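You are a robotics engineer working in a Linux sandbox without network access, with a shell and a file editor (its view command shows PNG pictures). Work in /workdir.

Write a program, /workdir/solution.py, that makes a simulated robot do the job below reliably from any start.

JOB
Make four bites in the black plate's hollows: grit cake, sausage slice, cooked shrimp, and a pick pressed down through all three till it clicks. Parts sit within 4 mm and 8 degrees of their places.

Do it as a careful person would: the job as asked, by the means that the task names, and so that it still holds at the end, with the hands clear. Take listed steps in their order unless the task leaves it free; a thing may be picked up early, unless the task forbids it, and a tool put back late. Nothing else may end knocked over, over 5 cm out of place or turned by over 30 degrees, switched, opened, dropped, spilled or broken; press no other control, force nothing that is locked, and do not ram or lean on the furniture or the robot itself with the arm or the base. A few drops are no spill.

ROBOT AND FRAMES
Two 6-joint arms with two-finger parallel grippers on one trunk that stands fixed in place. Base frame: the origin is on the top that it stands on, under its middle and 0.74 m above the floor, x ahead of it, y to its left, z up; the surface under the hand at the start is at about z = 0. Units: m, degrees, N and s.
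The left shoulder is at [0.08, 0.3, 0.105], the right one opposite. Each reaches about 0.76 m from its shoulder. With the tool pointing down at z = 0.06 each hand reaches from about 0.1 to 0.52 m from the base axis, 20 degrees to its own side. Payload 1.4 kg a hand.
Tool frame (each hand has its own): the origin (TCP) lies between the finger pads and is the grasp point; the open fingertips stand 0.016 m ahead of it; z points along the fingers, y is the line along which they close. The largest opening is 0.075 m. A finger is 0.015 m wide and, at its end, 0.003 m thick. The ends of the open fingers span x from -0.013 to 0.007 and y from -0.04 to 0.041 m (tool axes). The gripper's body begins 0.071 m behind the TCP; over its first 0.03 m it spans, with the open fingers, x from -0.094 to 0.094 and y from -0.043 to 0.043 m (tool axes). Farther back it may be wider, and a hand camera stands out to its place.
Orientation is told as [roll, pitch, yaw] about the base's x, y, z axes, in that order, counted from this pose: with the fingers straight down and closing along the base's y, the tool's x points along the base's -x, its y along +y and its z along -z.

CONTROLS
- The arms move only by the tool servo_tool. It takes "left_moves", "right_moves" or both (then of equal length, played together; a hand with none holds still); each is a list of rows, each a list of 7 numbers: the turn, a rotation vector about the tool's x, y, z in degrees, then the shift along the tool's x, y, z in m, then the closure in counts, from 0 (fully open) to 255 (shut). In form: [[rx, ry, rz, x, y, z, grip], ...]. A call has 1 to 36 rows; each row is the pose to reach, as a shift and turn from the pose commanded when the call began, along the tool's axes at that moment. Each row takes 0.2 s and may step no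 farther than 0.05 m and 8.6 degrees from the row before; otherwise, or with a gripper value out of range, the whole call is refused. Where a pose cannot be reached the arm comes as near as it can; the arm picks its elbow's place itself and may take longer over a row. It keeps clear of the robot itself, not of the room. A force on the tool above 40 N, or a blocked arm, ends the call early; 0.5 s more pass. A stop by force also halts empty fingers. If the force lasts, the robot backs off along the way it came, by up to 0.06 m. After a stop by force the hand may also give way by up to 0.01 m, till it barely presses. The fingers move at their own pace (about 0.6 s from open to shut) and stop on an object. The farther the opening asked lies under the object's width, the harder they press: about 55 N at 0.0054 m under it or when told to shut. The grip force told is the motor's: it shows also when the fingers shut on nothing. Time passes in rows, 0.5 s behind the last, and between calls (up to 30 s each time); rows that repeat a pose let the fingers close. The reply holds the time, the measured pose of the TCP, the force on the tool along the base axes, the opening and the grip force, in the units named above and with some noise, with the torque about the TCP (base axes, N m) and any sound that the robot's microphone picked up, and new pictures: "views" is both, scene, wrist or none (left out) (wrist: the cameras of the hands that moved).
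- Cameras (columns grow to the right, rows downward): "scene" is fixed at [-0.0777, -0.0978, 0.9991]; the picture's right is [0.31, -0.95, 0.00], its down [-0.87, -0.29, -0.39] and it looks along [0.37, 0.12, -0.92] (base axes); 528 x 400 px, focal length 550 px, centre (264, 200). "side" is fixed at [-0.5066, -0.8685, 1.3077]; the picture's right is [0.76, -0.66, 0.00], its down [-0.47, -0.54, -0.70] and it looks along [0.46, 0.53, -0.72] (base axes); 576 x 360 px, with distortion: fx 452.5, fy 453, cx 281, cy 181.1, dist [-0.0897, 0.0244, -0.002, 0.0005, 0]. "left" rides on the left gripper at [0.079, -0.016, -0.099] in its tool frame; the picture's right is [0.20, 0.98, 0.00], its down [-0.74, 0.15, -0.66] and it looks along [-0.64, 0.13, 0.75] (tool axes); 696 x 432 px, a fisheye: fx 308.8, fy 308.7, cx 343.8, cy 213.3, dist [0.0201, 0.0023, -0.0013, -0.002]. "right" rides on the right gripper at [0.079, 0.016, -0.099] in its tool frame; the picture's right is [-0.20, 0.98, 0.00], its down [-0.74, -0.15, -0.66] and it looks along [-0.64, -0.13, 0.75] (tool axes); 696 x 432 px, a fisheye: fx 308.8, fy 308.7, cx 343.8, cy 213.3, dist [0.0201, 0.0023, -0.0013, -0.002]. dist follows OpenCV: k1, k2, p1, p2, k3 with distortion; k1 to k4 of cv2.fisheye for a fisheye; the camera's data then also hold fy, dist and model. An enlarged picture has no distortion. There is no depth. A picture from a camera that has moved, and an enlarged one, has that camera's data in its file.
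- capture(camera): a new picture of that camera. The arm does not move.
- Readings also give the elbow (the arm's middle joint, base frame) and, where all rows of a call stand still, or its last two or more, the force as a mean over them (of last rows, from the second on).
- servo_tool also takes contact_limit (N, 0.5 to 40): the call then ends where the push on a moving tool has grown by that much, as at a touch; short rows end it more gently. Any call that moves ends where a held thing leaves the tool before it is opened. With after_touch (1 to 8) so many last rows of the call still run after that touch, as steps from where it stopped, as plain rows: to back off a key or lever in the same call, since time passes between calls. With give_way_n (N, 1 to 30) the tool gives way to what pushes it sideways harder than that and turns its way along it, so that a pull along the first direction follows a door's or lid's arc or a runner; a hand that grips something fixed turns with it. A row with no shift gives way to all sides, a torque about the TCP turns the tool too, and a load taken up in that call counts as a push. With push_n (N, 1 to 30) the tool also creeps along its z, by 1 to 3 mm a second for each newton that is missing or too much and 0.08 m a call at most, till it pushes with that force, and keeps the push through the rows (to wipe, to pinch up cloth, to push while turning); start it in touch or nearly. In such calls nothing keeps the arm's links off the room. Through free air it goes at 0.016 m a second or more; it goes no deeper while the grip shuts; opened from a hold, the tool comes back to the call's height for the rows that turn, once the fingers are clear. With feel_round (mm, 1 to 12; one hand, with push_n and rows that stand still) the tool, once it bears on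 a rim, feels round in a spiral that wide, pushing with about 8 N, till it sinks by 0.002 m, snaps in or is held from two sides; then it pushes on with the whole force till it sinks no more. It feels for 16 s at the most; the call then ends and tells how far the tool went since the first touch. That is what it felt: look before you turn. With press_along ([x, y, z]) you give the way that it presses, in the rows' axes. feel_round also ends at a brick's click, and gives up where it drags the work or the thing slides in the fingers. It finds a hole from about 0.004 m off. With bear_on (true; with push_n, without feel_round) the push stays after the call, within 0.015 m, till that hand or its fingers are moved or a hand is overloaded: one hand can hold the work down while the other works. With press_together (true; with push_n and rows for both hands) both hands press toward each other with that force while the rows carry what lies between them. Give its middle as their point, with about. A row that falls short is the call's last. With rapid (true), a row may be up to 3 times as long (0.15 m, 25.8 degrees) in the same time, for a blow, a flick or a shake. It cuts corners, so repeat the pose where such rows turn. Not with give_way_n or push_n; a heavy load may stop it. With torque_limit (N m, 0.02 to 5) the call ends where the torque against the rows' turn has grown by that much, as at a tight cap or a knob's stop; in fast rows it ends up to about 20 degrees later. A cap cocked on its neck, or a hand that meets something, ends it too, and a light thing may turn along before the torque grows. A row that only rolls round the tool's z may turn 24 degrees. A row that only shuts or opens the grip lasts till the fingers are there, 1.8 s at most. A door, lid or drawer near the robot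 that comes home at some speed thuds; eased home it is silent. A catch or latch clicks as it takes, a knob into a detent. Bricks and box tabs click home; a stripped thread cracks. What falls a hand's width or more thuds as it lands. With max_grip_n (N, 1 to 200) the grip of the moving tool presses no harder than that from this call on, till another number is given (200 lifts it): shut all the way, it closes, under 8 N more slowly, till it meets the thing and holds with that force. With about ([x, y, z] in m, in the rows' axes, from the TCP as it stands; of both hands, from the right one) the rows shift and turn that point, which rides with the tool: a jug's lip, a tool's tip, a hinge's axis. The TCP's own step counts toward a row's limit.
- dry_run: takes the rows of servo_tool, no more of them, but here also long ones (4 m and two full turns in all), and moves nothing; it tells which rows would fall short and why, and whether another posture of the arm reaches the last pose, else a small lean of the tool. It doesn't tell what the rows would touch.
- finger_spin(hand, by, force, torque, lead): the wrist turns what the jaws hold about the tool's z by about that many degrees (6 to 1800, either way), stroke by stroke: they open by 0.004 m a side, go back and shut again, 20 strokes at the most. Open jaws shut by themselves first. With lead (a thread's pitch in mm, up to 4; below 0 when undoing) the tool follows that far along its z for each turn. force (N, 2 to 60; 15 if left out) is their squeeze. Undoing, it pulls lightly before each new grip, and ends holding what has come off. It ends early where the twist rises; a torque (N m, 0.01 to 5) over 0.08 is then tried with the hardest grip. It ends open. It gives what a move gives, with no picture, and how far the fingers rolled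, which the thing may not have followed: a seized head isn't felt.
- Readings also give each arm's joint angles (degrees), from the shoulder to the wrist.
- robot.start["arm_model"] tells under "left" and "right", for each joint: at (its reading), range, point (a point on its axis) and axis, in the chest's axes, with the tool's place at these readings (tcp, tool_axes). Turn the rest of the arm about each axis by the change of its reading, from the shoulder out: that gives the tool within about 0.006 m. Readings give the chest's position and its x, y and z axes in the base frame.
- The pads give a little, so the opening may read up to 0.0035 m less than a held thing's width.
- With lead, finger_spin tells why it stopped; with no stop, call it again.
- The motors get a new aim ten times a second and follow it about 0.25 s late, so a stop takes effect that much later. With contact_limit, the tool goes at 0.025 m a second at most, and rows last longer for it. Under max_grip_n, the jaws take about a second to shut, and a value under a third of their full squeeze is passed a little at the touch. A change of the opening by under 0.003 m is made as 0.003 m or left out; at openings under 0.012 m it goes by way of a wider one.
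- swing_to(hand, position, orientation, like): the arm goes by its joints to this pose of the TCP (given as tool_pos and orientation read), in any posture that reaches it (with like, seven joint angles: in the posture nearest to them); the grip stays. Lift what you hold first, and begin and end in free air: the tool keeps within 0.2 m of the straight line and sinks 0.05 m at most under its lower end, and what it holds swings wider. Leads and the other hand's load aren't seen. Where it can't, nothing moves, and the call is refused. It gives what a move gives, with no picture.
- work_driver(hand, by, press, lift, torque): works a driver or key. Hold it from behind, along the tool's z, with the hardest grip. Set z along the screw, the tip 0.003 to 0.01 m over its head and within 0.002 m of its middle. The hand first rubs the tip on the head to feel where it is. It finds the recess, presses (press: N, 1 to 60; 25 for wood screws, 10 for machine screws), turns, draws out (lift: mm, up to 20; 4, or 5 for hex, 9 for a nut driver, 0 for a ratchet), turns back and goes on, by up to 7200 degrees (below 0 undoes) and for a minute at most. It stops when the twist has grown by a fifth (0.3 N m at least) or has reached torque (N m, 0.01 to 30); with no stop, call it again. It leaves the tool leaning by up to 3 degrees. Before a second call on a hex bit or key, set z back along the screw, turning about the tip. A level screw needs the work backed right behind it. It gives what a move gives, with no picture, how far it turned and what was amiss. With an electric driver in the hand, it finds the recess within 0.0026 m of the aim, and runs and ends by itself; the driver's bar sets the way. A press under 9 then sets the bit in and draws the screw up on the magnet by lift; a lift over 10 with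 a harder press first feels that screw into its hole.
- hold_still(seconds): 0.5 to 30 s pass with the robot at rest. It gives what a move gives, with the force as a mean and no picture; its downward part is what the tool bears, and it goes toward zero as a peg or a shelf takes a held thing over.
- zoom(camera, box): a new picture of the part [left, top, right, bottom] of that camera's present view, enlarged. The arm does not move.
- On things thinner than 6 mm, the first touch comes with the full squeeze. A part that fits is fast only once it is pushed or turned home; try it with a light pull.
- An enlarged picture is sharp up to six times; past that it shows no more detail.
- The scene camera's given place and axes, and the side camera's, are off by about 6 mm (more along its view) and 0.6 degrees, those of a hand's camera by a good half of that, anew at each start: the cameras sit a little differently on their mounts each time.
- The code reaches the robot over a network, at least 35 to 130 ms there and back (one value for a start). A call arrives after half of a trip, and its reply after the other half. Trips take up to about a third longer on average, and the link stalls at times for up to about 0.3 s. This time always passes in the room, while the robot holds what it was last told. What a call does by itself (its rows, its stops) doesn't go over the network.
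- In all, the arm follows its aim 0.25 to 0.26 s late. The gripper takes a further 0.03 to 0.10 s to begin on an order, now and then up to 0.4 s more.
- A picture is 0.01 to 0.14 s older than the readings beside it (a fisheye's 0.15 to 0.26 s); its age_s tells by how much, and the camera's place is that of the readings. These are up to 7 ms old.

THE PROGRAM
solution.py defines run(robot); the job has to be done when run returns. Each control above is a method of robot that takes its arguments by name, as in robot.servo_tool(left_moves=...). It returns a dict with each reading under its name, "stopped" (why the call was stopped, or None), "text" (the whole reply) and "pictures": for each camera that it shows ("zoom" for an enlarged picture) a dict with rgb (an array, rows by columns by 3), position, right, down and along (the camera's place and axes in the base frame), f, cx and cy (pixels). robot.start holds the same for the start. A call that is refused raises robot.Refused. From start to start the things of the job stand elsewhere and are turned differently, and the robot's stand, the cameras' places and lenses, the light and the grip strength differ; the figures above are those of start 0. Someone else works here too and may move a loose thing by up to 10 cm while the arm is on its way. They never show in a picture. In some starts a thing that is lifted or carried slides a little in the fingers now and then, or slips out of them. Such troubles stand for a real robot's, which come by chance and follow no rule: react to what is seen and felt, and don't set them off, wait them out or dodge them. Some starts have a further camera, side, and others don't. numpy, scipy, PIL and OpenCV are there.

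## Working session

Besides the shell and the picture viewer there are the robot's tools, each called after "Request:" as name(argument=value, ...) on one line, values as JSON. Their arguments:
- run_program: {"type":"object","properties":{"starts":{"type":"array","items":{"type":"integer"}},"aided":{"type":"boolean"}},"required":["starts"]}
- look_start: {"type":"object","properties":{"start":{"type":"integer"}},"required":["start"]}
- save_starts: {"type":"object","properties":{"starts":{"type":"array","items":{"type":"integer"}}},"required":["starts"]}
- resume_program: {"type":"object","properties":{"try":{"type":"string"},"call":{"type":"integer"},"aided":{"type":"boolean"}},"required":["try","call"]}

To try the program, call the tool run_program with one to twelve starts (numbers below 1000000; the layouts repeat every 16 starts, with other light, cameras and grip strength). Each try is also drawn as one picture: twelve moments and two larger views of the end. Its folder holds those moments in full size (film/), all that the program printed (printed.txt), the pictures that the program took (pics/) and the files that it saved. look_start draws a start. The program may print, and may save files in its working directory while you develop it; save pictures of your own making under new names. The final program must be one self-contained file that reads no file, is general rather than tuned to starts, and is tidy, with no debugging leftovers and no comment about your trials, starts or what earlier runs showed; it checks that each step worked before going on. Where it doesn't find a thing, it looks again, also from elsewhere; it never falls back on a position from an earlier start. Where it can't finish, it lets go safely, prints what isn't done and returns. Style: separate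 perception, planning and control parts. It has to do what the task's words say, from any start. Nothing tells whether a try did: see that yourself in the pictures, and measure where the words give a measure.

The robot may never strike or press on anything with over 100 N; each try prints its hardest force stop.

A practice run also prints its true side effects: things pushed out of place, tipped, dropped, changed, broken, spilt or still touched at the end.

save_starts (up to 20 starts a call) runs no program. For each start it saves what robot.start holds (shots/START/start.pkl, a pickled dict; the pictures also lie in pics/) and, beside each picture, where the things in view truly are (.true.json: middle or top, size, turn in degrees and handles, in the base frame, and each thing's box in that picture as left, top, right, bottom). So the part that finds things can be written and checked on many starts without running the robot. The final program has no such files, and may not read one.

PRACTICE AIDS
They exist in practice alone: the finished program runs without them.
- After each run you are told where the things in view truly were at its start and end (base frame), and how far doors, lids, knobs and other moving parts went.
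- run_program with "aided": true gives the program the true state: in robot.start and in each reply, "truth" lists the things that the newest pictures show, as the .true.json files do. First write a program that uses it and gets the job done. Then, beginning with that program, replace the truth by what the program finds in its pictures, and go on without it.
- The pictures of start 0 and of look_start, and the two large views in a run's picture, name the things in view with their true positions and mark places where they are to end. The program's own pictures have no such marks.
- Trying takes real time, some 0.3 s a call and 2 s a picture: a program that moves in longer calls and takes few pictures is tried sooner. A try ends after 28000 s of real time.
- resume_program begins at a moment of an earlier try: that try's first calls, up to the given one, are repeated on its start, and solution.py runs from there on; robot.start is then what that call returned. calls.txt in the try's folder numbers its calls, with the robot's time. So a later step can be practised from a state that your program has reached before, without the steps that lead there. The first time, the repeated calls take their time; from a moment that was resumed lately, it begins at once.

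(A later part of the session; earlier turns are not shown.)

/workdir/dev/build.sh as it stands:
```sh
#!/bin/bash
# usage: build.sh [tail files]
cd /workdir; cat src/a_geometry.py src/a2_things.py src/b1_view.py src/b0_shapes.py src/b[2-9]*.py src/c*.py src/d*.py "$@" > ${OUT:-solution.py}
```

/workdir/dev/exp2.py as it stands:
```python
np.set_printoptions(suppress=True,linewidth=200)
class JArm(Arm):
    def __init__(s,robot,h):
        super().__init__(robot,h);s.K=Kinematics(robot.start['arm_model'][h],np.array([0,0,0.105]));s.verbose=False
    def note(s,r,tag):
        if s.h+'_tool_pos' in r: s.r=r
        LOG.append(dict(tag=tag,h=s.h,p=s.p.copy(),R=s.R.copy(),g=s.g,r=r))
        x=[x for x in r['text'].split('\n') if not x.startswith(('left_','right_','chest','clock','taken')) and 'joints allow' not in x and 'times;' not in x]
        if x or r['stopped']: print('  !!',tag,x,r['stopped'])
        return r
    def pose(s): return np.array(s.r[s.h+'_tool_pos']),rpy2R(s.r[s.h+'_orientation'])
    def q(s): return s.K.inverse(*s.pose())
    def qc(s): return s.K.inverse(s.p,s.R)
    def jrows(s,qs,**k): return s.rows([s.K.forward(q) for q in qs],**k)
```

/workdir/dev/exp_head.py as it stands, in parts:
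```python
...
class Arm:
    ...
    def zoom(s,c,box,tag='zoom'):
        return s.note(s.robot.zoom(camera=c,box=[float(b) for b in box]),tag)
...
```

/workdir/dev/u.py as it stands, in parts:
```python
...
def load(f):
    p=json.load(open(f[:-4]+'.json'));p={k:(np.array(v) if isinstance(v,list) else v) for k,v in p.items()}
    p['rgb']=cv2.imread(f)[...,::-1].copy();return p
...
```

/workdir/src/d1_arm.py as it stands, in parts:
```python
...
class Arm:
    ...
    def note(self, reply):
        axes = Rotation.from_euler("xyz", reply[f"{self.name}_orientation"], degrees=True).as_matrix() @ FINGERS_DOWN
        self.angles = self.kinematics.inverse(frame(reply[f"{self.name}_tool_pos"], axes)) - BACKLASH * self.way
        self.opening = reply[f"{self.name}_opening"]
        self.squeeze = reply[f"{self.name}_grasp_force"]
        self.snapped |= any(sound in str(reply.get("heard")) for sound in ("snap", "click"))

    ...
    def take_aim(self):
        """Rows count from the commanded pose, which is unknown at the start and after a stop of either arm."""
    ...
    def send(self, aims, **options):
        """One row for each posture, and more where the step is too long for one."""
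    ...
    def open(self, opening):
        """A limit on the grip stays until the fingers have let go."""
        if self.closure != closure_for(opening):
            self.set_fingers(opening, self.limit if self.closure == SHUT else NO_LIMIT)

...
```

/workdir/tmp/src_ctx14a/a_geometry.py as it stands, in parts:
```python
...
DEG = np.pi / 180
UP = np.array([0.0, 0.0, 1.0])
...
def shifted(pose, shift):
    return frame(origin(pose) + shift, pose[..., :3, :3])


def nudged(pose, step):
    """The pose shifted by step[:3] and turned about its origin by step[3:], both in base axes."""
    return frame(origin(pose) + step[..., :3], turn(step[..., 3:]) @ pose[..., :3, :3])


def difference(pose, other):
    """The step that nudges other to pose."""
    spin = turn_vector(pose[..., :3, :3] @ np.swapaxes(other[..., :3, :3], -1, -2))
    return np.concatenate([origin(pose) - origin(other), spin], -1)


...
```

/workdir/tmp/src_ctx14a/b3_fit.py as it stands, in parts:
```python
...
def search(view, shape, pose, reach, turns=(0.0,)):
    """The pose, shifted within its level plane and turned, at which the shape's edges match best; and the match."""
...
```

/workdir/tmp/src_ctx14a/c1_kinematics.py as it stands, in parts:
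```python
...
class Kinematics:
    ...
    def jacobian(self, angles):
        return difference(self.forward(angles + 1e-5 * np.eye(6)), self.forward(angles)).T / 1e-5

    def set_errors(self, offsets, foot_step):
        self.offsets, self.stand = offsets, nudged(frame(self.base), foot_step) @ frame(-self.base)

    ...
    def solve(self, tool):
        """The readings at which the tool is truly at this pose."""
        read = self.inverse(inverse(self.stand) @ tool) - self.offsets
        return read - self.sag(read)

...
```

```bash
cd /workdir && python - <<'E'
import pickle,numpy as np
L=pickle.load(open('runs/064_start26/log.pkl','rb'))
s=L[0]['start'];h=[l for l in L if l['tag']=='held' and l['n']==271][0]
mount=np.linalg.inv(h['tool'])@h['pose']
open('tmp/exp_press.py','w').write(f'''

import pickle
_S={dict(arm_model=s['arm_model'])!r}
def run(robot):
    class R:
        Refused=robot.Refused
        def __getattr__(s,n): return getattr(robot,n)
    r=R();r.start={{**robot.start,**_S,'pictures':robot.capture(camera='left')['pictures']}}
    arm=Arm(r,'left');arm.mount=np.array({mount.tolist()!r});arm.kinematics.set_errors(np.array([0,0.1,-0.2,-5.1,-1.7,-0.1])*DEG,USUAL_ERRORS[6:12])
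    out=[]
    def rec(f):
        F=robot.hold_still(seconds=0.5)['left_mean force'];z=robot.zoom(camera='left',box=HAND_BOX)
        T=[t for t in z['truth'] if 'pick' in t['name'] and t['centre'][1]>0]
        out.append(dict(f=f,F=F,angles=arm.angles,aim=arm.aim,pic=z['pictures']['zoom'],opening=arm.opening,mount=arm.mount))
        print(f,F,(difference(arm.tool,tool)*np.array([1e3]*3+[1/DEG]*3)).round(1),arm.snapped,[(t['centre'],t['tilt'],t['foot_top_z']) for t in T])
    arm.closure=SHUT;tool=shifted(arm.tool,-0.0047*UP);rec(0);arm.take_aim();rec(0)
    drift=np.zeros(6)
    for force in(3,6,9,12,15,18,12,6,0):
        drift[2] = difference(arm.tool, tool)[2] - 0.001
        angles = arm.kinematics.solve(nudged(tool, drift))
        torques = -force * arm.kinematics.jacobian(angles)[2]
        aim = angles + torques / STIFFNESS + np.clip(torques / 0.5, -1, 1) * FRICTION_LAG
        arm.send(arm.aim + np.outer([1 / 3, 2 / 3, 1, 1, 1], aim - arm.aim))
        drift += [0.6, 0.6, 0, 0.4, 0.4, 0.4] * difference(tool, arm.tool)
        rec(force);print('   tq',torques.round(2),'aim-read',((arm.aim-arm.angles)/DEG).round(2),'read-goal',((arm.angles-arm.kinematics.solve(tool))/DEG).round(2))
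    pickle.dump(out,open('press.pkl','wb'))
''')
E
dev/build.sh tmp/exp_press.py; python -c "import solution"
```

```text
(no output)
```

Request:
resume_program(try="runs/064_start26", call=278, aided=true)

```text
start 26: the program ran to its end; ended at 433 s after 33 calls; force stops 0; side effects: bite pick0 is still touched; picture: runs/066_start26/film.png
truly, at the start (base frame, m): long stoneware plate middle [0.312, 0.102, 0.006], turned -91.0 degrees; grit cake middle [0.12, 0.061, 0.01], turned -157.0 degrees; sausage slice middle [0.499, 0.37, 0.005], turned 165.0 degrees; cooked shrimp middle [0.435, 0.238, 0.011], turned -72.0 degrees; grit cake middle [0.608, 0.382, 0.01], turned -63.0 degrees; sausage slice middle [0.373, 0.441, 0.005], turned 173.0 degrees; cooked shrimp middle [0.448, 0.161, 0.011], turned 18.0 degrees; grit cake middle [0.207, 0.198, 0.01], turned -53.0 degrees; sausage slice middle [0.137, -0.172, 0.005], turned 26.0 degrees; cooked shrimp middle [0.458, 0.085, 0.011], turned 133.0 degrees; grit cake middle [0.305, 0.363, 0.01], turned -21.0 degrees; sausage slice middle [0.182, -0.04, 0.005], turned 154.0 degrees; cooked shrimp middle [0.469, 0.008, 0.011], turned -152.0 degrees; bamboo pick middle [0.36, -0.175, 0.044], turned -79.0 degrees; bamboo pick middle [0.405, -0.166, 0.044], turned -79.0 degrees; bamboo pick middle [0.45, -0.157, 0.044], turned -79.0 degrees
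truly, at the end (base frame, m): long stoneware plate middle [0.312, 0.102, 0.006], turned -91.0 degrees; grit cake middle [0.313, 0.14, 0.017], turned -138.0 degrees; sausage slice middle [0.312, 0.22, 0.032], turned 148.0 degrees; cooked shrimp middle [0.435, 0.238, 0.011], turned -72.0 degrees; grit cake middle [0.309, -0.013, 0.017], turned -67.0 degrees; sausage slice middle [0.373, 0.441, 0.005], turned 173.0 degrees; cooked shrimp middle [0.447, 0.161, 0.011], turned 18.0 degrees; grit cake middle [0.311, 0.063, 0.017], turned -70.0 degrees; sausage slice middle [0.137, -0.172, 0.005], turned 26.0 degrees; cooked shrimp middle [0.31, 0.219, 0.044], turned 28.0 degrees; grit cake middle [0.312, 0.219, 0.017], turned -42.0 degrees; sausage slice middle [0.182, -0.04, 0.005], turned 154.0 degrees; cooked shrimp middle [0.469, 0.008, 0.011], turned -152.0 degrees; bamboo pick middle [0.312, 0.219, 0.05], turned -33.0 degrees; bamboo pick middle [0.405, -0.166, 0.044], turned -79.0 degrees; bamboo pick middle [0.45, -0.157, 0.044], turned -79.0 degrees
0 [2.53, -1.81, 1.42] [0.  0.  4.7 0.  0.  0. ] False [([0.317, 0.218, 0.053], 2, [0.014, 0.093])]
0 [0.04, -0.15, 0.16] [-0.1  0.1  4.8  0.1  0.1  0.1] False [([0.317, 0.218, 0.053], 2, [0.014, 0.093])]
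3 [-0.78, -0.16, 5.51] [-0.2  0.2  2.6  0.2  0.4  0.1] False [([0.317, 0.218, 0.051], 3, [0.012, 0.091])]
   tq [-0.    0.72  1.01  0.26 -0.    0.  ] aim-read [ 0.05  0.51  1.49  0.52 -0.14 -0.04] read-goal [-0.05  0.17 -0.87  1.09  0.13  0.04]
6 [1.17, -0.15, 8.08] [ 2.4 -0.9  1.4  0.  -0.4 -0.1] False [([0.318, 0.218, 0.051], 5, [0.011, 0.09])]
   tq [-0.    1.45  2.01  0.53 -0.    0.  ] aim-read [ 0.17  0.72  2.32  1.87 -0.24  0.03] read-goal [-0.15  0.23 -0.3  -0.34  0.17 -0.04]
9 [-0.02, -0.28, 8.48] [ 4.1 -1.2  0.5 -0.3 -1.6  0. ] False [([0.319, 0.217, 0.05], 7, [0.011, 0.09])]
   tq [-0.    2.15  3.01  0.79 -0.    0.  ] aim-read [ 0.2   1.35  2.37  4.02 -0.33 -0.01] read-goal [-0.1  -0.32  0.79 -2.07  0.19  0.01]
12 [1.58, -0.6, 9.42] [ 5.1 -1.  -0.2 -0.3 -1.8 -0. ] False [([0.319, 0.217, 0.05], 9, [0.01, 0.089])]
   tq [-0.    2.84  3.99  1.02 -0.    0.  ] aim-read [ 0.18  1.45  2.93  5.58 -0.41  0.12] read-goal [-0.05 -0.2   0.98 -2.59  0.2  -0.12]
15 [2.53, 0.19, 11.4] [ 4.9 -1.3 -1.3 -0.3 -1.8 -0.2] False [([0.319, 0.217, 0.049], 10, [0.009, 0.089])]
   tq [-0.    3.5   4.94  1.23  0.    0.  ] aim-read [ 0.17  1.57  3.41  7.04 -0.31  0.26] read-goal [-0.04 -0.19  1.23 -2.84  0.05 -0.21]
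18 [3.21, -1.08, 12.36] [ 4.4 -0.7 -2.5 -0.4 -1.9  0. ] False [([0.319, 0.217, 0.049], 10, [0.009, 0.089])]
   tq [-0.    4.14  5.88  1.42  0.    0.  ] aim-read [ 0.12  2.01  3.64  8.58 -0.4   0.23] read-goal [ 0.03 -0.46  1.77 -3.32  0.12 -0.1 ]
12 [0.17, -0.85, 5.01] [ 4.2 -0.5 -2.1 -0.5 -1.9  0.1] False [([0.319, 0.217, 0.049], 10, [0.009, 0.089])]
   tq [-0.    2.73  3.88  0.91  0.   -0.  ] aim-read [-0.01  1.66  1.95  8.51 -0.33  0.27] read-goal [ 0.12 -0.55  1.73 -3.19  0.02 -0.09]
6 [0.12, 0.52, 1.6] [ 0.6 -0.5 -0.6 -0.2 -0.6 -0.1] False [([0.315, 0.218, 0.05], 9, [0.01, 0.089])]
   tq [-0.    1.35  1.92  0.43  0.   -0.  ] aim-read [ 0.07  0.98  1.03  6.63 -0.27  0.29] read-goal [-0.05 -0.31  0.6  -0.89 -0.03 -0.04]
0 [0.07, 0.83, -2.95] [-4.6  0.6  1.6  0.1  1.  -0. ] False [([0.312, 0.219, 0.05], 3, [0.011, 0.09])]
   tq [ 0. -0. -0. -0. -0.  0.] aim-read [ 0.1  -0.02 -0.41  3.36 -0.19  0.13] read-goal [-0.04 -0.35 -0.57  1.91 -0.12  0.12]
```

```bash
cd /workdir && python - <<'E'
s=open('tmp/exp_press.py').read()
i=s.index("    out=[]")
s=s[:i]+'''    np.set_printoptions(suppress=True,linewidth=200)
    K=arm.kinematics
    def rec(f):
        h=[robot.hold_still(seconds=1.0) for _ in range(3)];F=np.mean([np.r_[x['left_mean force'],x['left_wrist_torque']] for x in h],0)
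        print(f,'F',F.round(2),'tau',(-K.jacobian(arm.angles).T@F).round(2),'aim-read',((arm.aim-arm.angles)/DEG).round(2),'drift',(difference(arm.tool,tool)*np.array([1e3]*3+[1/DEG]*3)).round(1),arm.snapped)
    arm.closure=SHUT;tool=shifted(arm.tool,-0.0047*UP);arm.take_aim();rec(0);print(arm.angles/DEG)
    for j in range(5):
        for sg in(1,-1):
            Q=arm.aim+sg*np.outer(np.arange(1,31)*0.5*DEG,np.eye(6)[j]);print('dry',j,sg,robot.dry_run(**arm.rows(Q))['text'][:260])
    a0=arm.aim.copy();tq=-K.jacobian(a0)[2]
    for f in(2,4,6,8,10,12,8,4,0):
        aim=a0+f*tq/np.array([80,110,70,10,10,10])+np.clip(f*tq/0.2,-1,1)*FRICTION_LAG
        rows=arm.rows(arm.aim+np.outer([1/3,2/3,1,1,1],aim-arm.aim));r=robot.servo_tool(**rows);arm.note(r);arm.aim=aim
        print([x for x in r['text'].split('\\n') if not x.startswith(('left_','right_','chest','clock'))]);rec(f)
'''
open('tmp/exp_press2.py','w').write(s)
E
dev/build.sh tmp/exp_press2.py; python -c "import solution"
```

```text
(no output)
```

Request:
resume_program(try="runs/064_start26", call=278, aided=true)

```text
start 26: the program ran to its end; ended at 468 s after 51 calls; force stops 0; side effects: bite pick0 is still touched; picture: runs/067_start26/film.png
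truly, at the start (base frame, m): long stoneware plate middle [0.312, 0.102, 0.006], turned -91.0 degrees; grit cake middle [0.12, 0.061, 0.01], turned -157.0 degrees; sausage slice middle [0.499, 0.37, 0.005], turned 165.0 degrees; cooked shrimp middle [0.435, 0.238, 0.011], turned -72.0 degrees; grit cake middle [0.608, 0.382, 0.01], turned -63.0 degrees; sausage slice middle [0.373, 0.441, 0.005], turned 173.0 degrees; cooked shrimp middle [0.448, 0.161, 0.011], turned 18.0 degrees; grit cake middle [0.207, 0.198, 0.01], turned -53.0 degrees; sausage slice middle [0.137, -0.172, 0.005], turned 26.0 degrees; cooked shrimp middle [0.458, 0.085, 0.011], turned 133.0 degrees; grit cake middle [0.305, 0.363, 0.01], turned -21.0 degrees; sausage slice middle [0.182, -0.04, 0.005], turned 154.0 degrees; cooked shrimp middle [0.469, 0.008, 0.011], turned -152.0 degrees; bamboo pick middle [0.36, -0.175, 0.044], turned -79.0 degrees; bamboo pick middle [0.405, -0.166, 0.044], turned -79.0 degrees; bamboo pick middle [0.45, -0.157, 0.044], turned -79.0 degrees
truly, at the end (base frame, m): long stoneware plate middle [0.312, 0.102, 0.006], turned -91.0 degrees; grit cake middle [0.313, 0.14, 0.017], turned -138.0 degrees; sausage slice middle [0.317, 0.218, 0.033], turned 148.0 degrees; cooked shrimp middle [0.435, 0.238, 0.011], turned -72.0 degrees; grit cake middle [0.309, -0.013, 0.017], turned -67.0 degrees; sausage slice middle [0.373, 0.441, 0.005], turned 173.0 degrees; cooked shrimp middle [0.447, 0.161, 0.011], turned 18.0 degrees; grit cake middle [0.311, 0.063, 0.017], turned -70.0 degrees; sausage slice middle [0.137, -0.172, 0.005], turned 26.0 degrees; cooked shrimp middle [0.316, 0.217, 0.045], turned 28.0 degrees; grit cake middle [0.315, 0.218, 0.018],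 turned -42.0 degrees; sausage slice middle [0.182, -0.04, 0.005], turned 154.0 degrees; cooked shrimp middle [0.469, 0.008, 0.011], turned -152.0 degrees; bamboo pick middle [0.317, 0.218, 0.051], turned -36.0 degrees; bamboo pick middle [0.405, -0.166, 0.044], turned -79.0 degrees; bamboo pick middle [0.45, -0.157, 0.044], turned -79.0 degrees
06 m and 1.0 degrees; no clear posture reaches the last pose from here; it does with the tool turned by [4.0, 14.0, 0.0] degrees about the base axe
dry 2 -1 every row is in reach
dry 3 1 every row is in reach
dry 3 -1 every row is in reach
dry 4 1 every row is in reach
dry 4 -1 every row is in reach
["left joints allow a turn about the tool's z of: [120.0, -130.0]"]
2 F [ 0.82 -0.03  4.05 -0.01  0.04  0.01] tau [-0.06  0.96  1.53  0.49 -0.02 -0.01] aim-read [ 0.2   0.53  1.1   1.2  -0.21  0.01] drift [-1.3 -0.   2.8  0.3  0.5 -0.1] False
["left joints allow a turn about the tool's z of: [130.0, -130.0]"]
4 F [ 0.82 -0.44  6.17  0.01  0.01  0.  ] tau [ 0.05  1.49  2.29  0.72  0.02 -0.  ] aim-read [ 0.13  0.67  1.69  2.25 -0.24 -0.02] drift [-1.1  0.3  2.4  0.3  0.6  0. ] False
["left joints allow a turn about the tool's z of: [130.0, -130.0]"]
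6 F [ 1.3  -0.95  8.13  0.04 -0.05  0.01] tau [ 0.13  2.03  3.15  1.07  0.03 -0.  ] aim-read [ 0.04  0.88  2.17  3.36 -0.21  0.07] drift [-0.9  0.6  2.   0.4  0.6  0. ] False
["left joints allow a turn about the tool's z of: [130.0, -130.0]"]
8 F [ 0.24 -0.51  8.8   0.01 -0.11  0.01] tau [ 0.1   2.22  3.14  0.94  0.02 -0.01] aim-read [-0.02  1.32  2.46  4.63 -0.24  0.03] drift [-0.9  1.   1.8  0.3  0.4  0.1] False
["left joints allow a turn about the tool's z of: [130.0, -130.0]", 'heard: snap']
10 F [ 2.21 -0.74 10.41 -0.01 -0.16 -0.  ] tau [ 0.03  2.72  4.27  1.58 -0.02  0.02] aim-read [ 0.05  1.63  2.68  6.   -0.33  0.07] drift [-1.1  1.   0.7  0.3  0.3  0.1] True
["left joints allow a turn about the tool's z of: [130.0, -130.0]"]
12 F [ 1.55  0.46 11.56 -0.04 -0.19 -0.01] tau [-0.21  2.99  4.42  1.49 -0.16  0.06] aim-read [ 0.18  1.91  3.14  6.97 -0.36  0.05] drift [-1.8  0.5  0.2  0.4  0.4 -0. ] True
["left joints allow a turn about the tool's z of: [130.0, -130.0]"]
8 F [ 0.17  0.54  7.2  -0.08 -0.22 -0.01] tau [-0.14  1.96  2.64  0.86 -0.09  0.02] aim-read [ 0.16  1.58  1.99  5.14 -0.28 -0.04] drift [-1.3  0.2  1.   0.2  0.1  0. ] True
["left joints allow a turn about the tool's z of: [120.0, -130.0]"]
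4 F [-1.83  0.62  2.76 -0.05 -0.2   0.02] tau [-0.04  0.81  0.59  0.   -0.03 -0.01] aim-read [ 0.17  1.12  0.9   3.19 -0.26 -0.22] drift [-1.2  0.   1.3  0.1  0.1  0.2] True
["left joints allow a turn about the tool's z of: [120.0, -120.0]"]
0 F [-1.67  0.1  -2.12 -0.   -0.06  0.02] tau [ 0.08 -0.5  -1.1  -0.5   0.04 -0.02] aim-read [-0.01  0.13 -0.79  0.75 -0.   -0.17] drift [-0.7  0.1  1.8 -0.1 -0.1  0.1] True
```

```bash
cd /workdir && head -12 runs/067_start26/printed.txt | cut -c1-330; grep -rn "STIFFNESS" src/*.py | cut -c1-140; grep -ln "STIFF" tmp/*.py | head; cat tmp/contact.py | head -40
```

```text
0 F [-0.08 -0.28  0.05  0.01 -0.   -0.01] tau [ 0.08  0.01  0.01  0.    0.04 -0.  ] aim-read [ 0.09 -0.06  0.12 -0.16 -0.15 -0.07] drift [-0.1 -0.   4.9  0.1  0.1  0.1] False
[-16.19151892 -20.94077293 121.20018818  48.53818087   0.28838778  -0.34940375]
dry 0 1 every row is in reach
dry 0 -1 every row is in reach
dry 1 1 every row is in reach
dry 1 -1 every row is in reach
dry 2 1 left hand would fall short: row 25, 26, 27, 28, 29, 30 (row 25: the arm would meet the robot's body; short by 0.006 m and 1.0 degrees; no clear posture reaches the last pose from here; it does with the tool turned by [4.0, 14.0, 0.0] degrees about the base axe
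dry 2 -1 every row is in reach
dry 3 1 every row is in reach
dry 3 -1 every row is in reach
dry 4 1 every row is in reach
dry 4 -1 every row is in reach
src/d1_arm.py:7:STIFFNESS = np.array([80, 150, 70, 40, 20, 10])
src/d1_arm.py:13:FOOD_STIFFNESS = 2200  # in N/m
src/d1_arm.py:195:            aim = angles + torques / STIFFNESS + np.clip(torques / 0.5, -1, 1) * FRICTION_LAG
src/d1_arm.py:252:            width = self.opening + self.squeeze / FOOD_STIFFNESS
tmp/exp_press.py
tmp/sol_posmode.py
import sys,glob,numpy as np
rows=[]
for pat in sys.argv[1:]:
  for run in sorted(glob.glob(f'/workdir/runs/{pat}*')):
    seen=[];cur=None
    for l in open(run+'/trace.txt'):
        w=l.split()
        if 'MOVE' in l:
            pos=np.array(l.split('[')[1].split(']')[0].split(),float);kind=w[3][:4];arm='left' if ' left ' in l else 'right'
            fresh=not any(np.linalg.norm(pos[:2]-p[:2])<0.02 for p in seen) and pos[2]<0.006;lean=float(w[-1]);
        if ' shut ' in l and kind!='pick' and fresh:
            seen.append(pos);fresh=False
            rows.append((run.split('/')[-1],kind,arm,lean,float(w[3])*1e3,float(w[4])))
for kind,K in (('saus',2.4),('shri',2.4),('grit',0.9)):
    R=[r for r in rows if r[1]==kind and r[5]<5.8 and r[4]>30]
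    c=np.array([r[4]+r[5]/K for r in R]);lean=np.nan_to_num([r[3] for r in R]);F=np.array([r[5] for r in R])
    print(kind,len(c),'mean %.2f sd %.2f'%(c.mean(),c.std()),np.percentile(c,[2,10,50,90,98]).round(1),'slope F %.3f lean %.3f'%(np.polyfit(F,c,1)[0],np.polyfit(lean,c,1)[0]))
    g={}
    for r,x in zip(R,c): g.setdefault((r[0],r[2]),[]).append(x)
    res=np.concatenate([(np.array(v)-np.mean(v))*np.sqrt(len(v)/(len(v)-1)) for v in g.values() if len(v)>1]);print('  within hand sd %.2f'%res.std())
    for lo,hi in ((0,1),(1,10),(10,25),(25,50)):
        m=(lean>=lo)&(lean<hi); m.any() and print('  lean',lo,m.sum(),'%.2f %.2f'%(c[m].mean(),c[m].std()))
    if kind!='grit': print('  ',' '.join('%s%s:%s'%(k[0][-7:].replace('start','').strip('_'),k[1][0],'/'.join('%.1f'%x for x in v)) for k,v in g.items()))
```

```bash
cd /workdir && awk '$1==610 || $1==916 || $1==928' runs/064_start26/trace.txt | cut -c1-190; grep -h " settle " runs/064*/trace.txt | awk '{print $NF}' | sort -n | uniq -c; for f in runs/064*/trace.txt; do echo $f $(grep -c "calls [5-9]" $f) $(grep -c " settle " $f); done
```

```text
610 877   settle [-0.4 -2.2 -3.7 -0.5 0.3 -0.2] calls 7
610 877      angles [61 50 20 71 19 25]
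610 877      aim-read [0.59 0.34 0.65 -0.15 -1.05 -0.77] goal-read [0.17 -0.16 1.15 -0.69 -0.45 -0.31] way [1 1 -1 1 -1 -1] F [-2.2 -5.1 -2.2]
610 877      aim-read [0.54 0.08 0.48 -0.23 -0.62 -0.49] goal-read [0.10 -0.59 0.91 -0.76 0.00 -0.00] way [1 1 -1 1 -1 -1] F [-6.3 -11.3 -6.3]
610 877      aim-read [0.58 0.42 -0.12 -0.08 -0.55 -0.62] goal-read [0.10 -0.21 0.36 -0.55 0.06 -0.14] way [1 1 -1 1 -1 -1] F [-4.0 -6.6 -2.6]
610 877      aim-read [0.43 0.88 -0.89 0.61 -0.60 -0.28] goal-read [-0.11 0.24 -0.35 0.25 -0.02 0.21] way [1 1 -1 1 -1 -1] F [0.0 -0.8 0.0]
610 877      aim-read [0.32 0.25 0.30 -0.32 -0.27 -0.44] goal-read [-0.16 -0.42 0.83 -0.68 0.34 0.02] way [1 1 -1 1 -1 -1] F [-1.1 -2.8 0.0]
610 877      aim-read [0.63 0.74 -1.08 0.41 -0.94 -0.63] goal-read [0.17 0.07 -0.52 0.10 -0.34 -0.17] way [1 1 -1 1 -1 -1] F [3.7 3.6 1.7]
610 877      aim-read [0.43 0.65 -0.09 0.28 -0.65 -0.58] goal-read [-0.06 0.03 0.54 0.04 -0.05 -0.11] way [1 1 -1 1 -1 -1] F [-3.5 -8.0 -2.3]
916 1315   settle [0.4 -2.8 -2.7 -0.4 0.3 -0.0] calls 7
916 1315      angles [67 38 40 76 -26 -45]
916 1315      aim-read [-0.35 0.75 -0.25 0.19 0.35 -0.58] goal-read [0.13 0.34 0.27 -0.29 -0.32 -0.14] way [-1 1 -1 1 1 -1] F [-0.1 -1.4 0.1]
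916 1315      aim-read [-0.44 0.77 -0.15 0.19 0.38 -0.51] goal-read [0.04 0.17 0.32 -0.21 -0.28 -0.05] way [-1 1 -1 1 1 -1] F [-1.9 -2.0 0.1]
916 1315      aim-read [-0.48 1.06 -0.84 0.51 0.27 -0.56] goal-read [0.03 0.34 -0.42 0.14 -0.37 -0.10] way [-1 1 -1 1 1 -1] F [-4.2 -8.2 -4.9]
916 1315      aim-read [-0.50 0.82 -0.29 0.27 0.70 -0.41] goal-read [0.05 0.05 0.15 -0.03 0.11 0.06] way [-1 1 -1 1 1 -1] F [-1.2 0.3 0.8]
916 1315      aim-read [-0.69 0.72 -0.32 0.37 0.83 -0.41] goal-read [-0.17 -0.10 0.10 0.05 0.21 0.06] way [-1 1 -1 1 1 -1] F [-2.2 -5.3 -2.5]
916 1315      aim-read [-0.59 1.19 -1.01 0.73 0.73 -0.64] goal-read [-0.03 0.39 -0.62 0.37 0.11 -0.18] way [-1 1 -1 1 1 -1] F [0.4 1.8 1.5]
916 1315      aim-read [-0.76 0.74 0.23 0.21 0.80 -0.34] goal-read [-0.22 -0.10 0.64 -0.10 0.16 0.15] way [-1 1 -1 1 1 -1] F [-1.5 -1.4 -0.3]
928 1334   settle [0.5 -0.1 0.4 0.1 0.1 -0.2] calls 7
928 1334      angles [57 26 61 54 15 20]
928 1334      aim-read [-0.66 0.55 0.56 -0.70 0.56 -0.55] goal-read [-0.04 -0.36 0.26 -0.18 -0.07 -0.09] way [-1 1 1 -1 1 -1] F [-0.2 0.5 2.2]
928 1334      aim-read [-0.51 0.69 -0.42 0.16 0.57 -0.36] goal-read [0.14 -0.13 -0.70 0.65 -0.06 0.11] way [-1 1 1 -1 1 -1] F [-2.9 -2.9 -0.8]
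928 1334      aim-read [-0.61 0.88 -0.41 -0.18 0.70 -0.54] goal-read [-0.00 0.25 -0.62 0.25 0.06 -0.08] way [-1 1 1 -1 1 -1] F [-3.1 -1.9 -0.8]
928 1334      aim-read [-0.43 0.84 -0.35 -0.23 0.51 -0.33] goal-read [0.16 0.22 -0.48 0.28 -0.14 0.14] way [-1 1 1 -1 1 -1] F [-2.3 -2.9 0.0]
928 1334      aim-read [-0.62 0.69 -0.45 -0.16 0.79 -0.56] goal-read [-0.06 0.07 -0.55 0.39 0.13 -0.10] way [-1 1 1 -1 1 -1] F [-3.2 -4.1 -1.4]
928 1334      aim-read [-0.36 0.67 -0.12 -0.09 0.40 -0.77] goal-read [0.20 0.13 -0.16 0.46 -0.26 -0.29] way [-1 1 1 -1 1 -1] F [2.5 5.3 3.6]
928 1334      aim-read [-0.61 0.56 -0.01 -0.38 0.74 -0.64] goal-read [-0.10 0.02 -0.11 0.08 0.06 -0.13] way [-1 1 1 -1 1 -1] F [-0.5 -0.8 0.6]
    519 1
    190 2
     85 3
     29 4
     22 5
     12 6
     24 7
runs/064_start10/trace.txt 4 79
runs/064_start11/trace.txt 1 68
runs/064_start15/trace.txt 1 38
runs/064_start26/trace.txt 17 112
runs/064_start27/trace.txt 2 81
runs/064_start31/trace.txt 8 74
runs/064_start36/trace.txt 12 73
runs/064_start43/trace.txt 5 70
runs/064_start48/trace.txt 6 72
runs/064_start51/trace.txt 1 72
runs/064_start52/trace.txt 3 73
runs/064_start62/trace.txt 0 69
```

```bash
cd /workdir && awk '($1>=340 && $1<=700)' runs/064_start36/trace.txt | grep -vE "measure (pick|saus|grit)|aim-read|angles" | cut -c1-170 | head -110
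```

```text
343 426   settle [0.6 0.2 0.6 -0.0 -0.1 -0.2] calls 4
346 432   settle [0.2 -0.5 -0.3 0.1 -0.2 0.0] calls 3
351 437   plate d [0.5 -0.1 -0.3 -0.0 -0.0 0.0] sup 0.87
351 437 PLACED sausage slice 0 [-1.2 -0.1 27.0] 
351 437 MOVE shrimp right [0.454 -0.312 0.004] -> 0 cost 1.0 lean 0
358 452   measure shri [0.454 -0.313 0.004] d [-0.7 -0.4 -0.2 0.4] sup 0.82 cand 0.86 vs true [0.4 0.3 -0.0] tilt 0 yaw 0
358 452 LEFT LOOSE shrimp 0 [266.8 154.0 4.0] -192.5
361 457   settle [-0.7 -0.5 -1.3 0.0 0.1 -0.2] calls 2
368 471   settle [-1.9 0.7 -0.9 -0.0 0.0 0.2] calls 7
370 473   shut 0.0427 0.1 N asked 0.0421 
372 476   shut 0.0397 1.8 N asked 0.0403 
375 478   held shri d(tool) [0.1 -0.9 0.8 -0.1 0.3 -0.7] sup 0.73 tilt 0.9 grip 1.3 vs true [-0.7 -0.2 0.1] tilt 1 yaw 0
378 485   held shri d(tool) [0.6 0.1 -0.8 0.0 -0.2 0.1] sup 0.75 tilt 0.6 grip 0.9 vs true [-0.8 -1.4 0.7] tilt 1 yaw -0
378 485 SETBACK the shrimp has left the fingers
392 496   measure shri [0.467 -0.156 0.004] d [2.9 -1.4 0.2 5.2] sup 0.91 cand 0.76 vs true [-2.4 0.3 0.2] tilt 0 yaw 1
395 496   measure shri [0.460 -0.234 0.004] d [2.0 -0.2 0.1 -0.1] sup 0.90 cand 0.64 vs true [-0.2 0.9 0.1] tilt 0 yaw 0
396 496   measure shri [0.474 -0.078 0.004] d [1.8 -2.0 0.1 -0.1] sup 0.87 cand 0.59 vs true [-1.9 1.2 0.1] tilt 0 yaw 1
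403 496   measure shri [0.302 -0.042 0.037] d [-3.0 0.7 0.0 -12.4] sup 0.51 cand 0.00 vs true [-34.7 -171.6 33.0] tilt 0 yaw -18
405 496   measure shri [0.309 -0.119 0.027] d [5.6 1.6 0.0 -125.6] sup 0.38 cand 0.00 vs true [-35.9 -159.4 23.0] tilt 0 yaw 138
407 496   measure shri [0.294 -0.189 0.027] d [-7.4 8.8 0.0 15.6] sup 0.45 cand 0.00 vs true [-40.9 -166.9 23.0] tilt 0 yaw 165
409 496   measure shri [0.294 -0.264 0.027] d [-5.6 12.6 0.0 -12.9] sup 0.43 cand 0.00 vs true [33.3 -165.2 23.0] tilt 0 yaw 136
413 496 survey plate [0.302 -0.159 0.000] -91.4 card [0.547 -0.200 0.000] [0, 3, 3, 4] spots 12
413 496   TILTED cooked shrimp [-0.002 -0.588 0.213] foot/top [0.187 0.238] tilt 40
413 496   bites [2, 1, 1, 1] strays []
420 512   measure shri [0.302 -0.042 0.037] d [-3.1 0.7 0.0 -11.6] sup 0.49 cand 0.00 vs true [-34.7 -171.6 33.0] tilt 0 yaw -18
421 512   measure shri [0.309 -0.119 0.027] d [5.6 1.6 0.0 -125.6] sup 0.38 cand 0.00 vs true [-35.9 -159.4 23.0] tilt 0 yaw 138
422 512   measure shri [0.293 -0.190 0.027] d [-7.6 8.8 0.0 16.9] sup 0.45 cand 0.00 vs true [-40.8 -167.1 23.0] tilt 0 yaw 166
423 512   measure shri [0.293 -0.263 0.027] d [-5.9 12.8 0.0 -14.0] sup 0.45 cand 0.00 vs true [33.1 -165.5 23.0] tilt 0 yaw 135
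429 522   measure shri [0.302 -0.042 0.037] d [-3.0 0.7 0.0 -12.2] sup 0.51 cand 0.00 vs true [-34.7 -171.6 33.0] tilt 0 yaw -18
430 522   measure shri [0.309 -0.119 0.027] d [5.7 1.6 -0.0 -126.2] sup 0.34 cand 0.00 vs true [-61.6 55.4 -127.0] tilt 10 yaw -16
431 522   measure shri [0.279 -0.222 0.027] d [-21.8 -23.8 0.0 15.8] sup 0.49 cand 0.00 vs true [42.4 28.4 -127.0] tilt 10 yaw 126
432 522   measure shri [0.280 -0.241 0.027] d [-18.9 35.0 -0.0 -135.1] sup 0.36 cand 0.00 vs true [61.6 29.9 -127.0] tilt 10 yaw -25
432 522   measure shri [0.283 -0.245 0.023] d [-2.4 3.8 -0.0 0.9] sup 0.33 cand 0.36 vs true [65.4 32.2 -131.3] tilt 10 yaw -24
433 522   measure shri [0.279 -0.209 0.029] d [-5.6 -3.6 0.0 0.1] sup 0.17 cand 0.18 vs true [29.8 27.9 -124.5] tilt 10 yaw -88
434 522   measure shri [0.294 -0.118 0.027] d [-8.5 2.7 0.0 5.4] sup 0.22 cand 0.00 vs true [-62.3 41.1 -127.0] tilt 10 yaw 115
435 522   measure shri [0.297 -0.185 0.027] d [-4.5 12.9 0.0 0.7] sup 0.21 cand 0.00 vs true [5.4 44.9 -127.0] tilt 10 yaw 111
436 522   measure shri [0.268 -0.273 0.027] d [-31.3 2.9 -0.0 162.7] sup 0.21 cand 0.00 vs true [94.0 18.2 -127.0] tilt 10 yaw -87
441 535   measure shri [0.302 -0.042 0.037] d [-3.2 0.5 0.0 -8.9] sup 0.54 cand 0.00 vs true [-34.5 -171.8 33.0] tilt 0 yaw -15
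442 535   measure shri [0.308 -0.119 0.027] d [5.5 1.4 0.0 -126.1] sup 0.38 cand 0.00 vs true [-35.7 -159.5 23.0] tilt 0 yaw 138
443 535   measure shri [0.294 -0.189 0.027] d [-7.5 8.8 0.0 16.5] sup 0.46 cand 0.00 vs true [-40.8 -167.0 23.0] tilt 0 yaw 165
444 535   measure shri [0.293 -0.263 0.027] d [-6.2 12.8 0.0 -11.5] sup 0.43 cand 0.00 vs true [33.2 -165.8 23.0] tilt 0 yaw 137
450 535   measure shri [0.291 -0.116 0.027] d [-12.0 4.4 0.0 36.8] sup 0.38 cand 0.00 vs true [-38.2 -177.1 23.0] tilt 0 yaw -59
456 553   measure shri [0.302 -0.042 0.037] d [-3.2 0.5 0.0 -9.1] sup 0.55 cand 0.00 vs true [-34.5 -171.8 33.0] tilt 0 yaw -15
457 553   measure shri [0.308 -0.119 0.027] d [5.5 1.5 0.0 -126.0] sup 0.39 cand 0.00 vs true [-35.8 -159.5 23.0] tilt 0 yaw 138
458 553   measure shri [0.294 -0.190 0.027] d [-7.6 8.8 0.0 16.7] sup 0.46 cand 0.00 vs true [-40.8 -167.1 23.0] tilt 0 yaw 166
459 553   measure shri [0.294 -0.264 0.027] d [-5.6 12.6 0.0 -12.7] sup 0.44 cand 0.00 vs true [33.3 -165.1 23.0] tilt 0 yaw 136
464 562   measure shri [0.302 -0.042 0.037] d [-3.0 0.7 0.0 -12.4] sup 0.51 cand 0.00 vs true [-34.7 -171.6 33.0] tilt 0 yaw -18
465 562   measure shri [0.309 -0.119 0.027] d [5.6 1.4 0.0 -126.0] sup 0.37 cand 0.00 vs true [-35.7 -159.4 23.0] tilt 0 yaw 138
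466 562   measure shri [0.293 -0.190 0.027] d [-7.7 8.8 0.0 17.0] sup 0.46 cand 0.00 vs true [-40.8 -167.2 23.0] tilt 0 yaw 166
467 562   measure shri [0.293 -0.263 0.027] d [-6.4 12.9 0.0 -14.7] sup 0.48 cand 0.00 vs true [33.0 -166.0 23.0] tilt 0 yaw 134
476 578   measure shri [0.302 -0.042 0.037] d [-3.0 0.7 0.0 -12.1] sup 0.51 cand 0.00 vs true [-34.7 -171.6 33.0] tilt 0 yaw -18
477 578   measure shri [0.309 -0.119 0.027] d [5.6 1.6 0.0 -125.7] sup 0.38 cand 0.00 vs true [-35.8 -159.4 23.0] tilt 0 yaw 138
478 578   measure shri [0.294 -0.189 0.027] d [-7.4 8.8 0.0 15.9] sup 0.45 cand 0.00 vs true [-40.9 -166.9 23.0] tilt 0 yaw 165
479 578   measure shri [0.293 -0.264 0.027] d [-5.8 12.6 0.0 -13.5] sup 0.47 cand 0.00 vs true [33.3 -165.4 23.0] tilt 0 yaw 135
485 589   measure shri [0.302 -0.042 0.037] d [-3.1 0.7 0.0 -11.7] sup 0.49 cand 0.00 vs true [-34.7 -171.6 33.0] tilt 0 yaw -18
486 589   measure shri [0.309 -0.119 0.027] d [5.5 1.4 0.0 -125.7] sup 0.37 cand 0.00 vs true [-35.7 -159.5 23.0] tilt 0 yaw 138
487 589   measure shri [0.294 -0.189 0.027] d [-7.5 8.8 0.0 16.1] sup 0.46 cand 0.00 vs true [-40.8 -167.0 23.0] tilt 0 yaw 165
488 589   measure shri [0.293 -0.264 0.027] d [-6.2 12.7 0.0 -14.7] sup 0.47 cand 0.00 vs true [33.2 -165.8 23.0] tilt 0 yaw 134
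493 599   measure shri [0.302 -0.042 0.037] d [-3.2 0.5 0.0 -9.3] sup 0.53 cand 0.00 vs true [-34.5 -171.8 33.0] tilt 0 yaw -15
494 599   measure shri [0.309 -0.119 0.027] d [5.6 1.5 0.0 -125.9] sup 0.37 cand 0.00 vs true [-35.8 -159.4 23.0] tilt 0 yaw 138
495 599   measure shri [0.294 -0.189 0.027] d [-7.5 8.8 0.0 16.5] sup 0.44 cand 0.00 vs true [-40.9 -166.9 23.0] tilt 0 yaw 166
496 599   measure shri [0.293 -0.264 0.027] d [-5.9 12.5 0.0 -14.4] sup 0.46 cand 0.00 vs true [33.4 -165.5 23.0] tilt 0 yaw 135
497 599   measure shri [0.284 -0.032 0.037] d [-20.8 10.6 -0.0 -20.1] sup 0.32 cand 0.00 vs true [-44.1 -189.7 33.0] tilt 0 yaw -26
497 599   measure shri [0.293 -0.033 0.040] d [-2.0 3.2 0.0 4.7] sup 0.15 cand 0.32 vs true [-43.2 -180.7 36.1] tilt 0 yaw -21
498 599   measure shri [0.296 -0.111 0.027] d [-7.3 9.7 -0.0 -45.1] sup 0.34 cand 0.00 vs true [-43.6 -172.5 23.0] tilt 0 yaw -141
499 599   measure shri [0.291 -0.185 0.027] d [-10.2 13.0 0.0 -20.2] sup 0.38 cand 0.00 vs true [-45.0 -169.8 23.0] tilt 0 yaw 129
500 599   measure shri [0.274 -0.253 0.027] d [-25.2 23.1 -0.0 144.1] sup 0.53 cand 0.00 vs true [23.3 -185.1 23.0] tilt 0 yaw -67
506 617   measure shri [0.302 -0.042 0.037] d [-3.2 0.5 0.0 -9.7] sup 0.53 cand 0.00 vs true [-34.5 -171.8 33.0] tilt 0 yaw -16
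507 617   measure shri [0.309 -0.119 0.027] d [5.5 1.4 0.0 -126.2] sup 0.38 cand 0.00 vs true [-35.7 -159.4 23.0] tilt 0 yaw 138
508 617   measure shri [0.294 -0.189 0.027] d [-7.4 8.8 0.0 16.2] sup 0.45 cand 0.00 vs true [-40.9 -166.8 23.0] tilt 0 yaw 165
509 617   measure shri [0.293 -0.264 0.027] d [-6.0 12.7 0.0 -14.3] sup 0.45 cand 0.00 vs true [33.2 -165.6 23.0] tilt 0 yaw 135
514 626   measure shri [0.302 -0.042 0.037] d [-3.2 0.5 0.0 -9.1] sup 0.55 cand 0.00 vs true [-34.5 -171.8 33.0] tilt 0 yaw -15
515 626   measure shri [0.304 -0.112 0.027] d [0.8 8.1 0.0 66.7] sup 0.41 cand 0.00 vs true [-42.2 -164.3 23.0] tilt 0 yaw -29
516 626   measure shri [0.294 -0.190 0.027] d [-7.5 8.8 0.0 16.3] sup 0.46 cand 0.00 vs true [-40.8 -167.0 23.0] tilt 0 yaw 165
517 626   measure shri [0.293 -0.264 0.027] d [-5.9 12.6 0.0 -14.7] sup 0.43 cand 0.00 vs true [33.3 -165.4 23.0] tilt 0 yaw 134
517 626 MOVE shrimp left [0.302 -0.042 0.037] -> 0 cost 0.5 lean -15
522 646   plate d [-0.2 -0.4 1.0 -0.0 0.0 -0.0] sup 0.93
522 646   measure shri [0.314 -0.025 0.038] d [12.3 17.4 0.0 8.0] sup 0.39 cand 0.55 vs true [-52.1 -159.9 33.0] tilt 0 yaw -7
522 646 SETBACK a shrimp is no longer where it was
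536 657   measure shri [0.467 -0.156 0.004] d [2.9 -1.4 0.2 5.2] sup 0.91 cand 0.75 vs true [-2.4 0.3 0.2] tilt 0 yaw 1
539 657   measure shri [0.460 -0.234 0.004] d [2.0 -0.2 0.1 -0.1] sup 0.90 cand 0.64 vs true [-0.1 0.9 0.1] tilt 0 yaw 0
540 657   measure shri [0.474 -0.078 0.004] d [1.8 -2.0 0.1 -0.2] sup 0.87 cand 0.59 vs true [-1.9 1.2 0.1] tilt 0 yaw 1
547 657   measure shri [0.302 -0.042 0.037] d [-3.2 0.5 0.0 -9.2] sup 0.55 cand 0.00 vs true [-34.5 -171.8 33.0] tilt 0 yaw -15
549 657   measure shri [0.304 -0.112 0.027] d [1.0 8.1 0.0 66.0] sup 0.44 cand 0.00 vs true [-42.3 -164.2 23.0] tilt 0 yaw -30
551 657   measure shri [0.294 -0.189 0.027] d [-7.4 8.8 0.0 15.9] sup 0.45 cand 0.00 vs true [-40.9 -166.9 23.0] tilt 0 yaw 165
553 657   measure shri [0.294 -0.264 0.027] d [-5.7 12.6 0.0 -13.6] sup 0.45 cand 0.00 vs true [33.3 -165.3 23.0] tilt 0 yaw 135
557 657 survey plate [0.302 -0.159 -0.000] -91.4 card [0.547 -0.200 0.000] [0, 3, 3, 4] spots 12
557 657   TILTED cooked shrimp [0.003 -0.590 0.216] foot/top [0.190 0.242] tilt 40
557 657   bites [2, 1, 1, 1] strays []
564 672   measure shri [0.302 -0.042 0.037] d [-2.7 0.7 0.0 -12.6] sup 0.52 cand 0.00 vs true [-34.7 -171.3 33.0] tilt 0 yaw -19
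565 672   measure shri [0.309 -0.119 0.027] d [5.6 1.6 0.0 -125.6] sup 0.37 cand 0.00 vs true [-35.8 -159.4 23.0] tilt 0 yaw 138
566 672   measure shri [0.294 -0.189 0.027] d [-7.5 8.8 0.0 16.0] sup 0.46 cand 0.00 vs true [-40.9 -167.0 23.0] tilt 0 yaw 165
567 672   measure shri [0.293 -0.263 0.027] d [-5.9 12.8 0.0 -14.5] sup 0.45 cand 0.00 vs true [33.2 -165.5 23.0] tilt 0 yaw 135
573 681   measure shri [0.302 -0.042 0.037] d [-3.1 0.7 0.0 -11.8] sup 0.50 cand 0.00 vs true [-34.7 -171.7 33.0] tilt 0 yaw -18
574 681   measure shri [0.309 -0.119 0.027] d [5.6 1.4 0.0 -126.3] sup 0.37 cand 0.00 vs true [-60.4 54.2 -133.0] tilt 12 yaw -16
575 681   measure shri [0.284 -0.224 0.027] d [-17.5 -25.3 0.0 -20.6] sup 0.47 cand 0.00 vs true [44.9 31.8 -133.0] tilt 12 yaw 89
576 681   measure shri [0.306 -0.239 0.027] d [6.9 37.6 -0.0 160.1] sup 0.30 cand 0.00 vs true [8.0 -153.3 23.0] tilt 0 yaw -51
577 681   measure shri [0.303 -0.244 0.027] d [-5.3 -0.4 0.0 -3.0] sup 0.20 cand 0.17 vs true [64.7 51.5 -132.0] tilt 12 yaw 103
578 681   measure shri [0.304 -0.117 0.027] d [0.6 3.1 0.0 101.2] sup 0.21 cand 0.00 vs true [-62.0 49.2 -132.0] tilt 12 yaw -149
579 681   measure shri [0.305 -0.244 0.027] d [3.4 -45.4 -0.0 149.7] sup 0.29 cand 0.00 vs true [64.5 53.2 -132.0] tilt 12 yaw -100
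580 681   measure shri [0.301 -0.256 0.027] d [1.5 20.3 0.0 57.0] sup 0.24 cand 0.00 vs true [76.8 49.7 -132.0] tilt 12 yaw 167
585 693   measure shri [0.302 -0.042 0.037] d [-3.2 0.5 0.0 -7.6] sup 0.56 cand 0.00 vs true [-34.5 -171.8 33.0] tilt 0 yaw -14
586 693   measure shri [0.309 -0.119 0.027] d [5.6 1.5 0.0 -125.4] sup 0.38 cand 0.00 vs true [-35.8 -159.4 23.0] tilt 0 yaw 139
587 693   measure shri [0.294 -0.190 0.027] d [-7.6 8.7 0.0 16.8] sup 0.46 cand 0.00 vs true [-40.8 -167.1 23.0] tilt 0 yaw 166
588 693   measure shri [0.293 -0.263 0.027] d [-6.1 12.8 0.0 -16.4] sup 0.44 cand 0.00 vs true [33.1 -165.7 23.0] tilt 0 yaw 133
593 693   measure shri [0.291 -0.114 0.027] d [-12.0 6.3 -0.0 5.0] sup 0.36 cand 0.00 vs true [-40.2 -177.1 23.0] tilt 0 yaw -91
599 709   measure shri [0.302 -0.042 0.037] d [-3.1 0.7 0.0 -11.7] sup 0.50 cand 0.00 vs true [-34.7 -171.6 33.0] tilt 0 yaw -18
600 709   measure shri [0.309 -0.119 0.027] d [5.6 1.7 0.0 -125.4] sup 0.38 cand 0.00 vs true [-35.9 -159.4 23.0] tilt 0 yaw 139
601 709   measure shri [0.294 -0.189 0.027] d [-7.4 8.8 0.0 16.8] sup 0.45 cand 0.00 vs true [-40.8 -166.9 23.0] tilt 0 yaw 166
602 709   measure shri [0.293 -0.264 0.027] d [-5.9 12.7 0.0 -13.7] sup 0.46 cand 0.00 vs true [33.2 -165.4 23.0] tilt 0 yaw 135
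```

```bash
cd /workdir && grep -B1 -h "has left the fingers" runs/0[456]*/trace.txt | grep held | awk '{print $4,$(13),$(17),$(21),$(22),$(23)}' | sort | column -c 200; echo; python - <<'E'
import glob,re,numpy as np
S={};G={};free=[]
for f in glob.glob('/workdir/runs/06[04]*/trace.txt'):
    L=open(f).read().split('\n');kind=None;last=None;n=0
    for i,l in enumerate(L):
        w=l.split()
        if 'MOVE' in l: kind=w[3][:4];n=0
        if ' shut ' in l:
            last=float(w[4]);n+=1
            if last<0.9: free.append(last)
        if ' held ' in l and 'left the fingers' not in L[i+1]:
            m=re.search(r'sup ([\d.]+) tilt [\d.]+ grip ([\d.]+)',l);S.setdefault(kind,[]).append(float(m[1]))
            if last: G.setdefault(kind,[]).append((last,float(m[2]),n));last=None
for k in S: print(k,len(S[k]),np.percentile(S[k],[0,2,10,50]).round(2))
for k in G:
    g=np.array(G[k]);print(k,len(g),'final squeeze',np.percentile(g[:,0],[0,5,25,50,75,95,100]).round(1),'after lift',np.percentile(g[:,1],[0,5,25,50]).round(1),'closes',np.bincount(g[:,2].astype(int)))
    if k in('saus','shri'): print('   regrasped',np.sort(g[g[:,2]>2,0]))
print(np.unique(free,return_counts=True))
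E
```

```text
bash: column: command not found
Traceback (most recent call last):
  File "<stdin>", line 12, in <module>
TypeError: 'NoneType' object is not subscriptable
```

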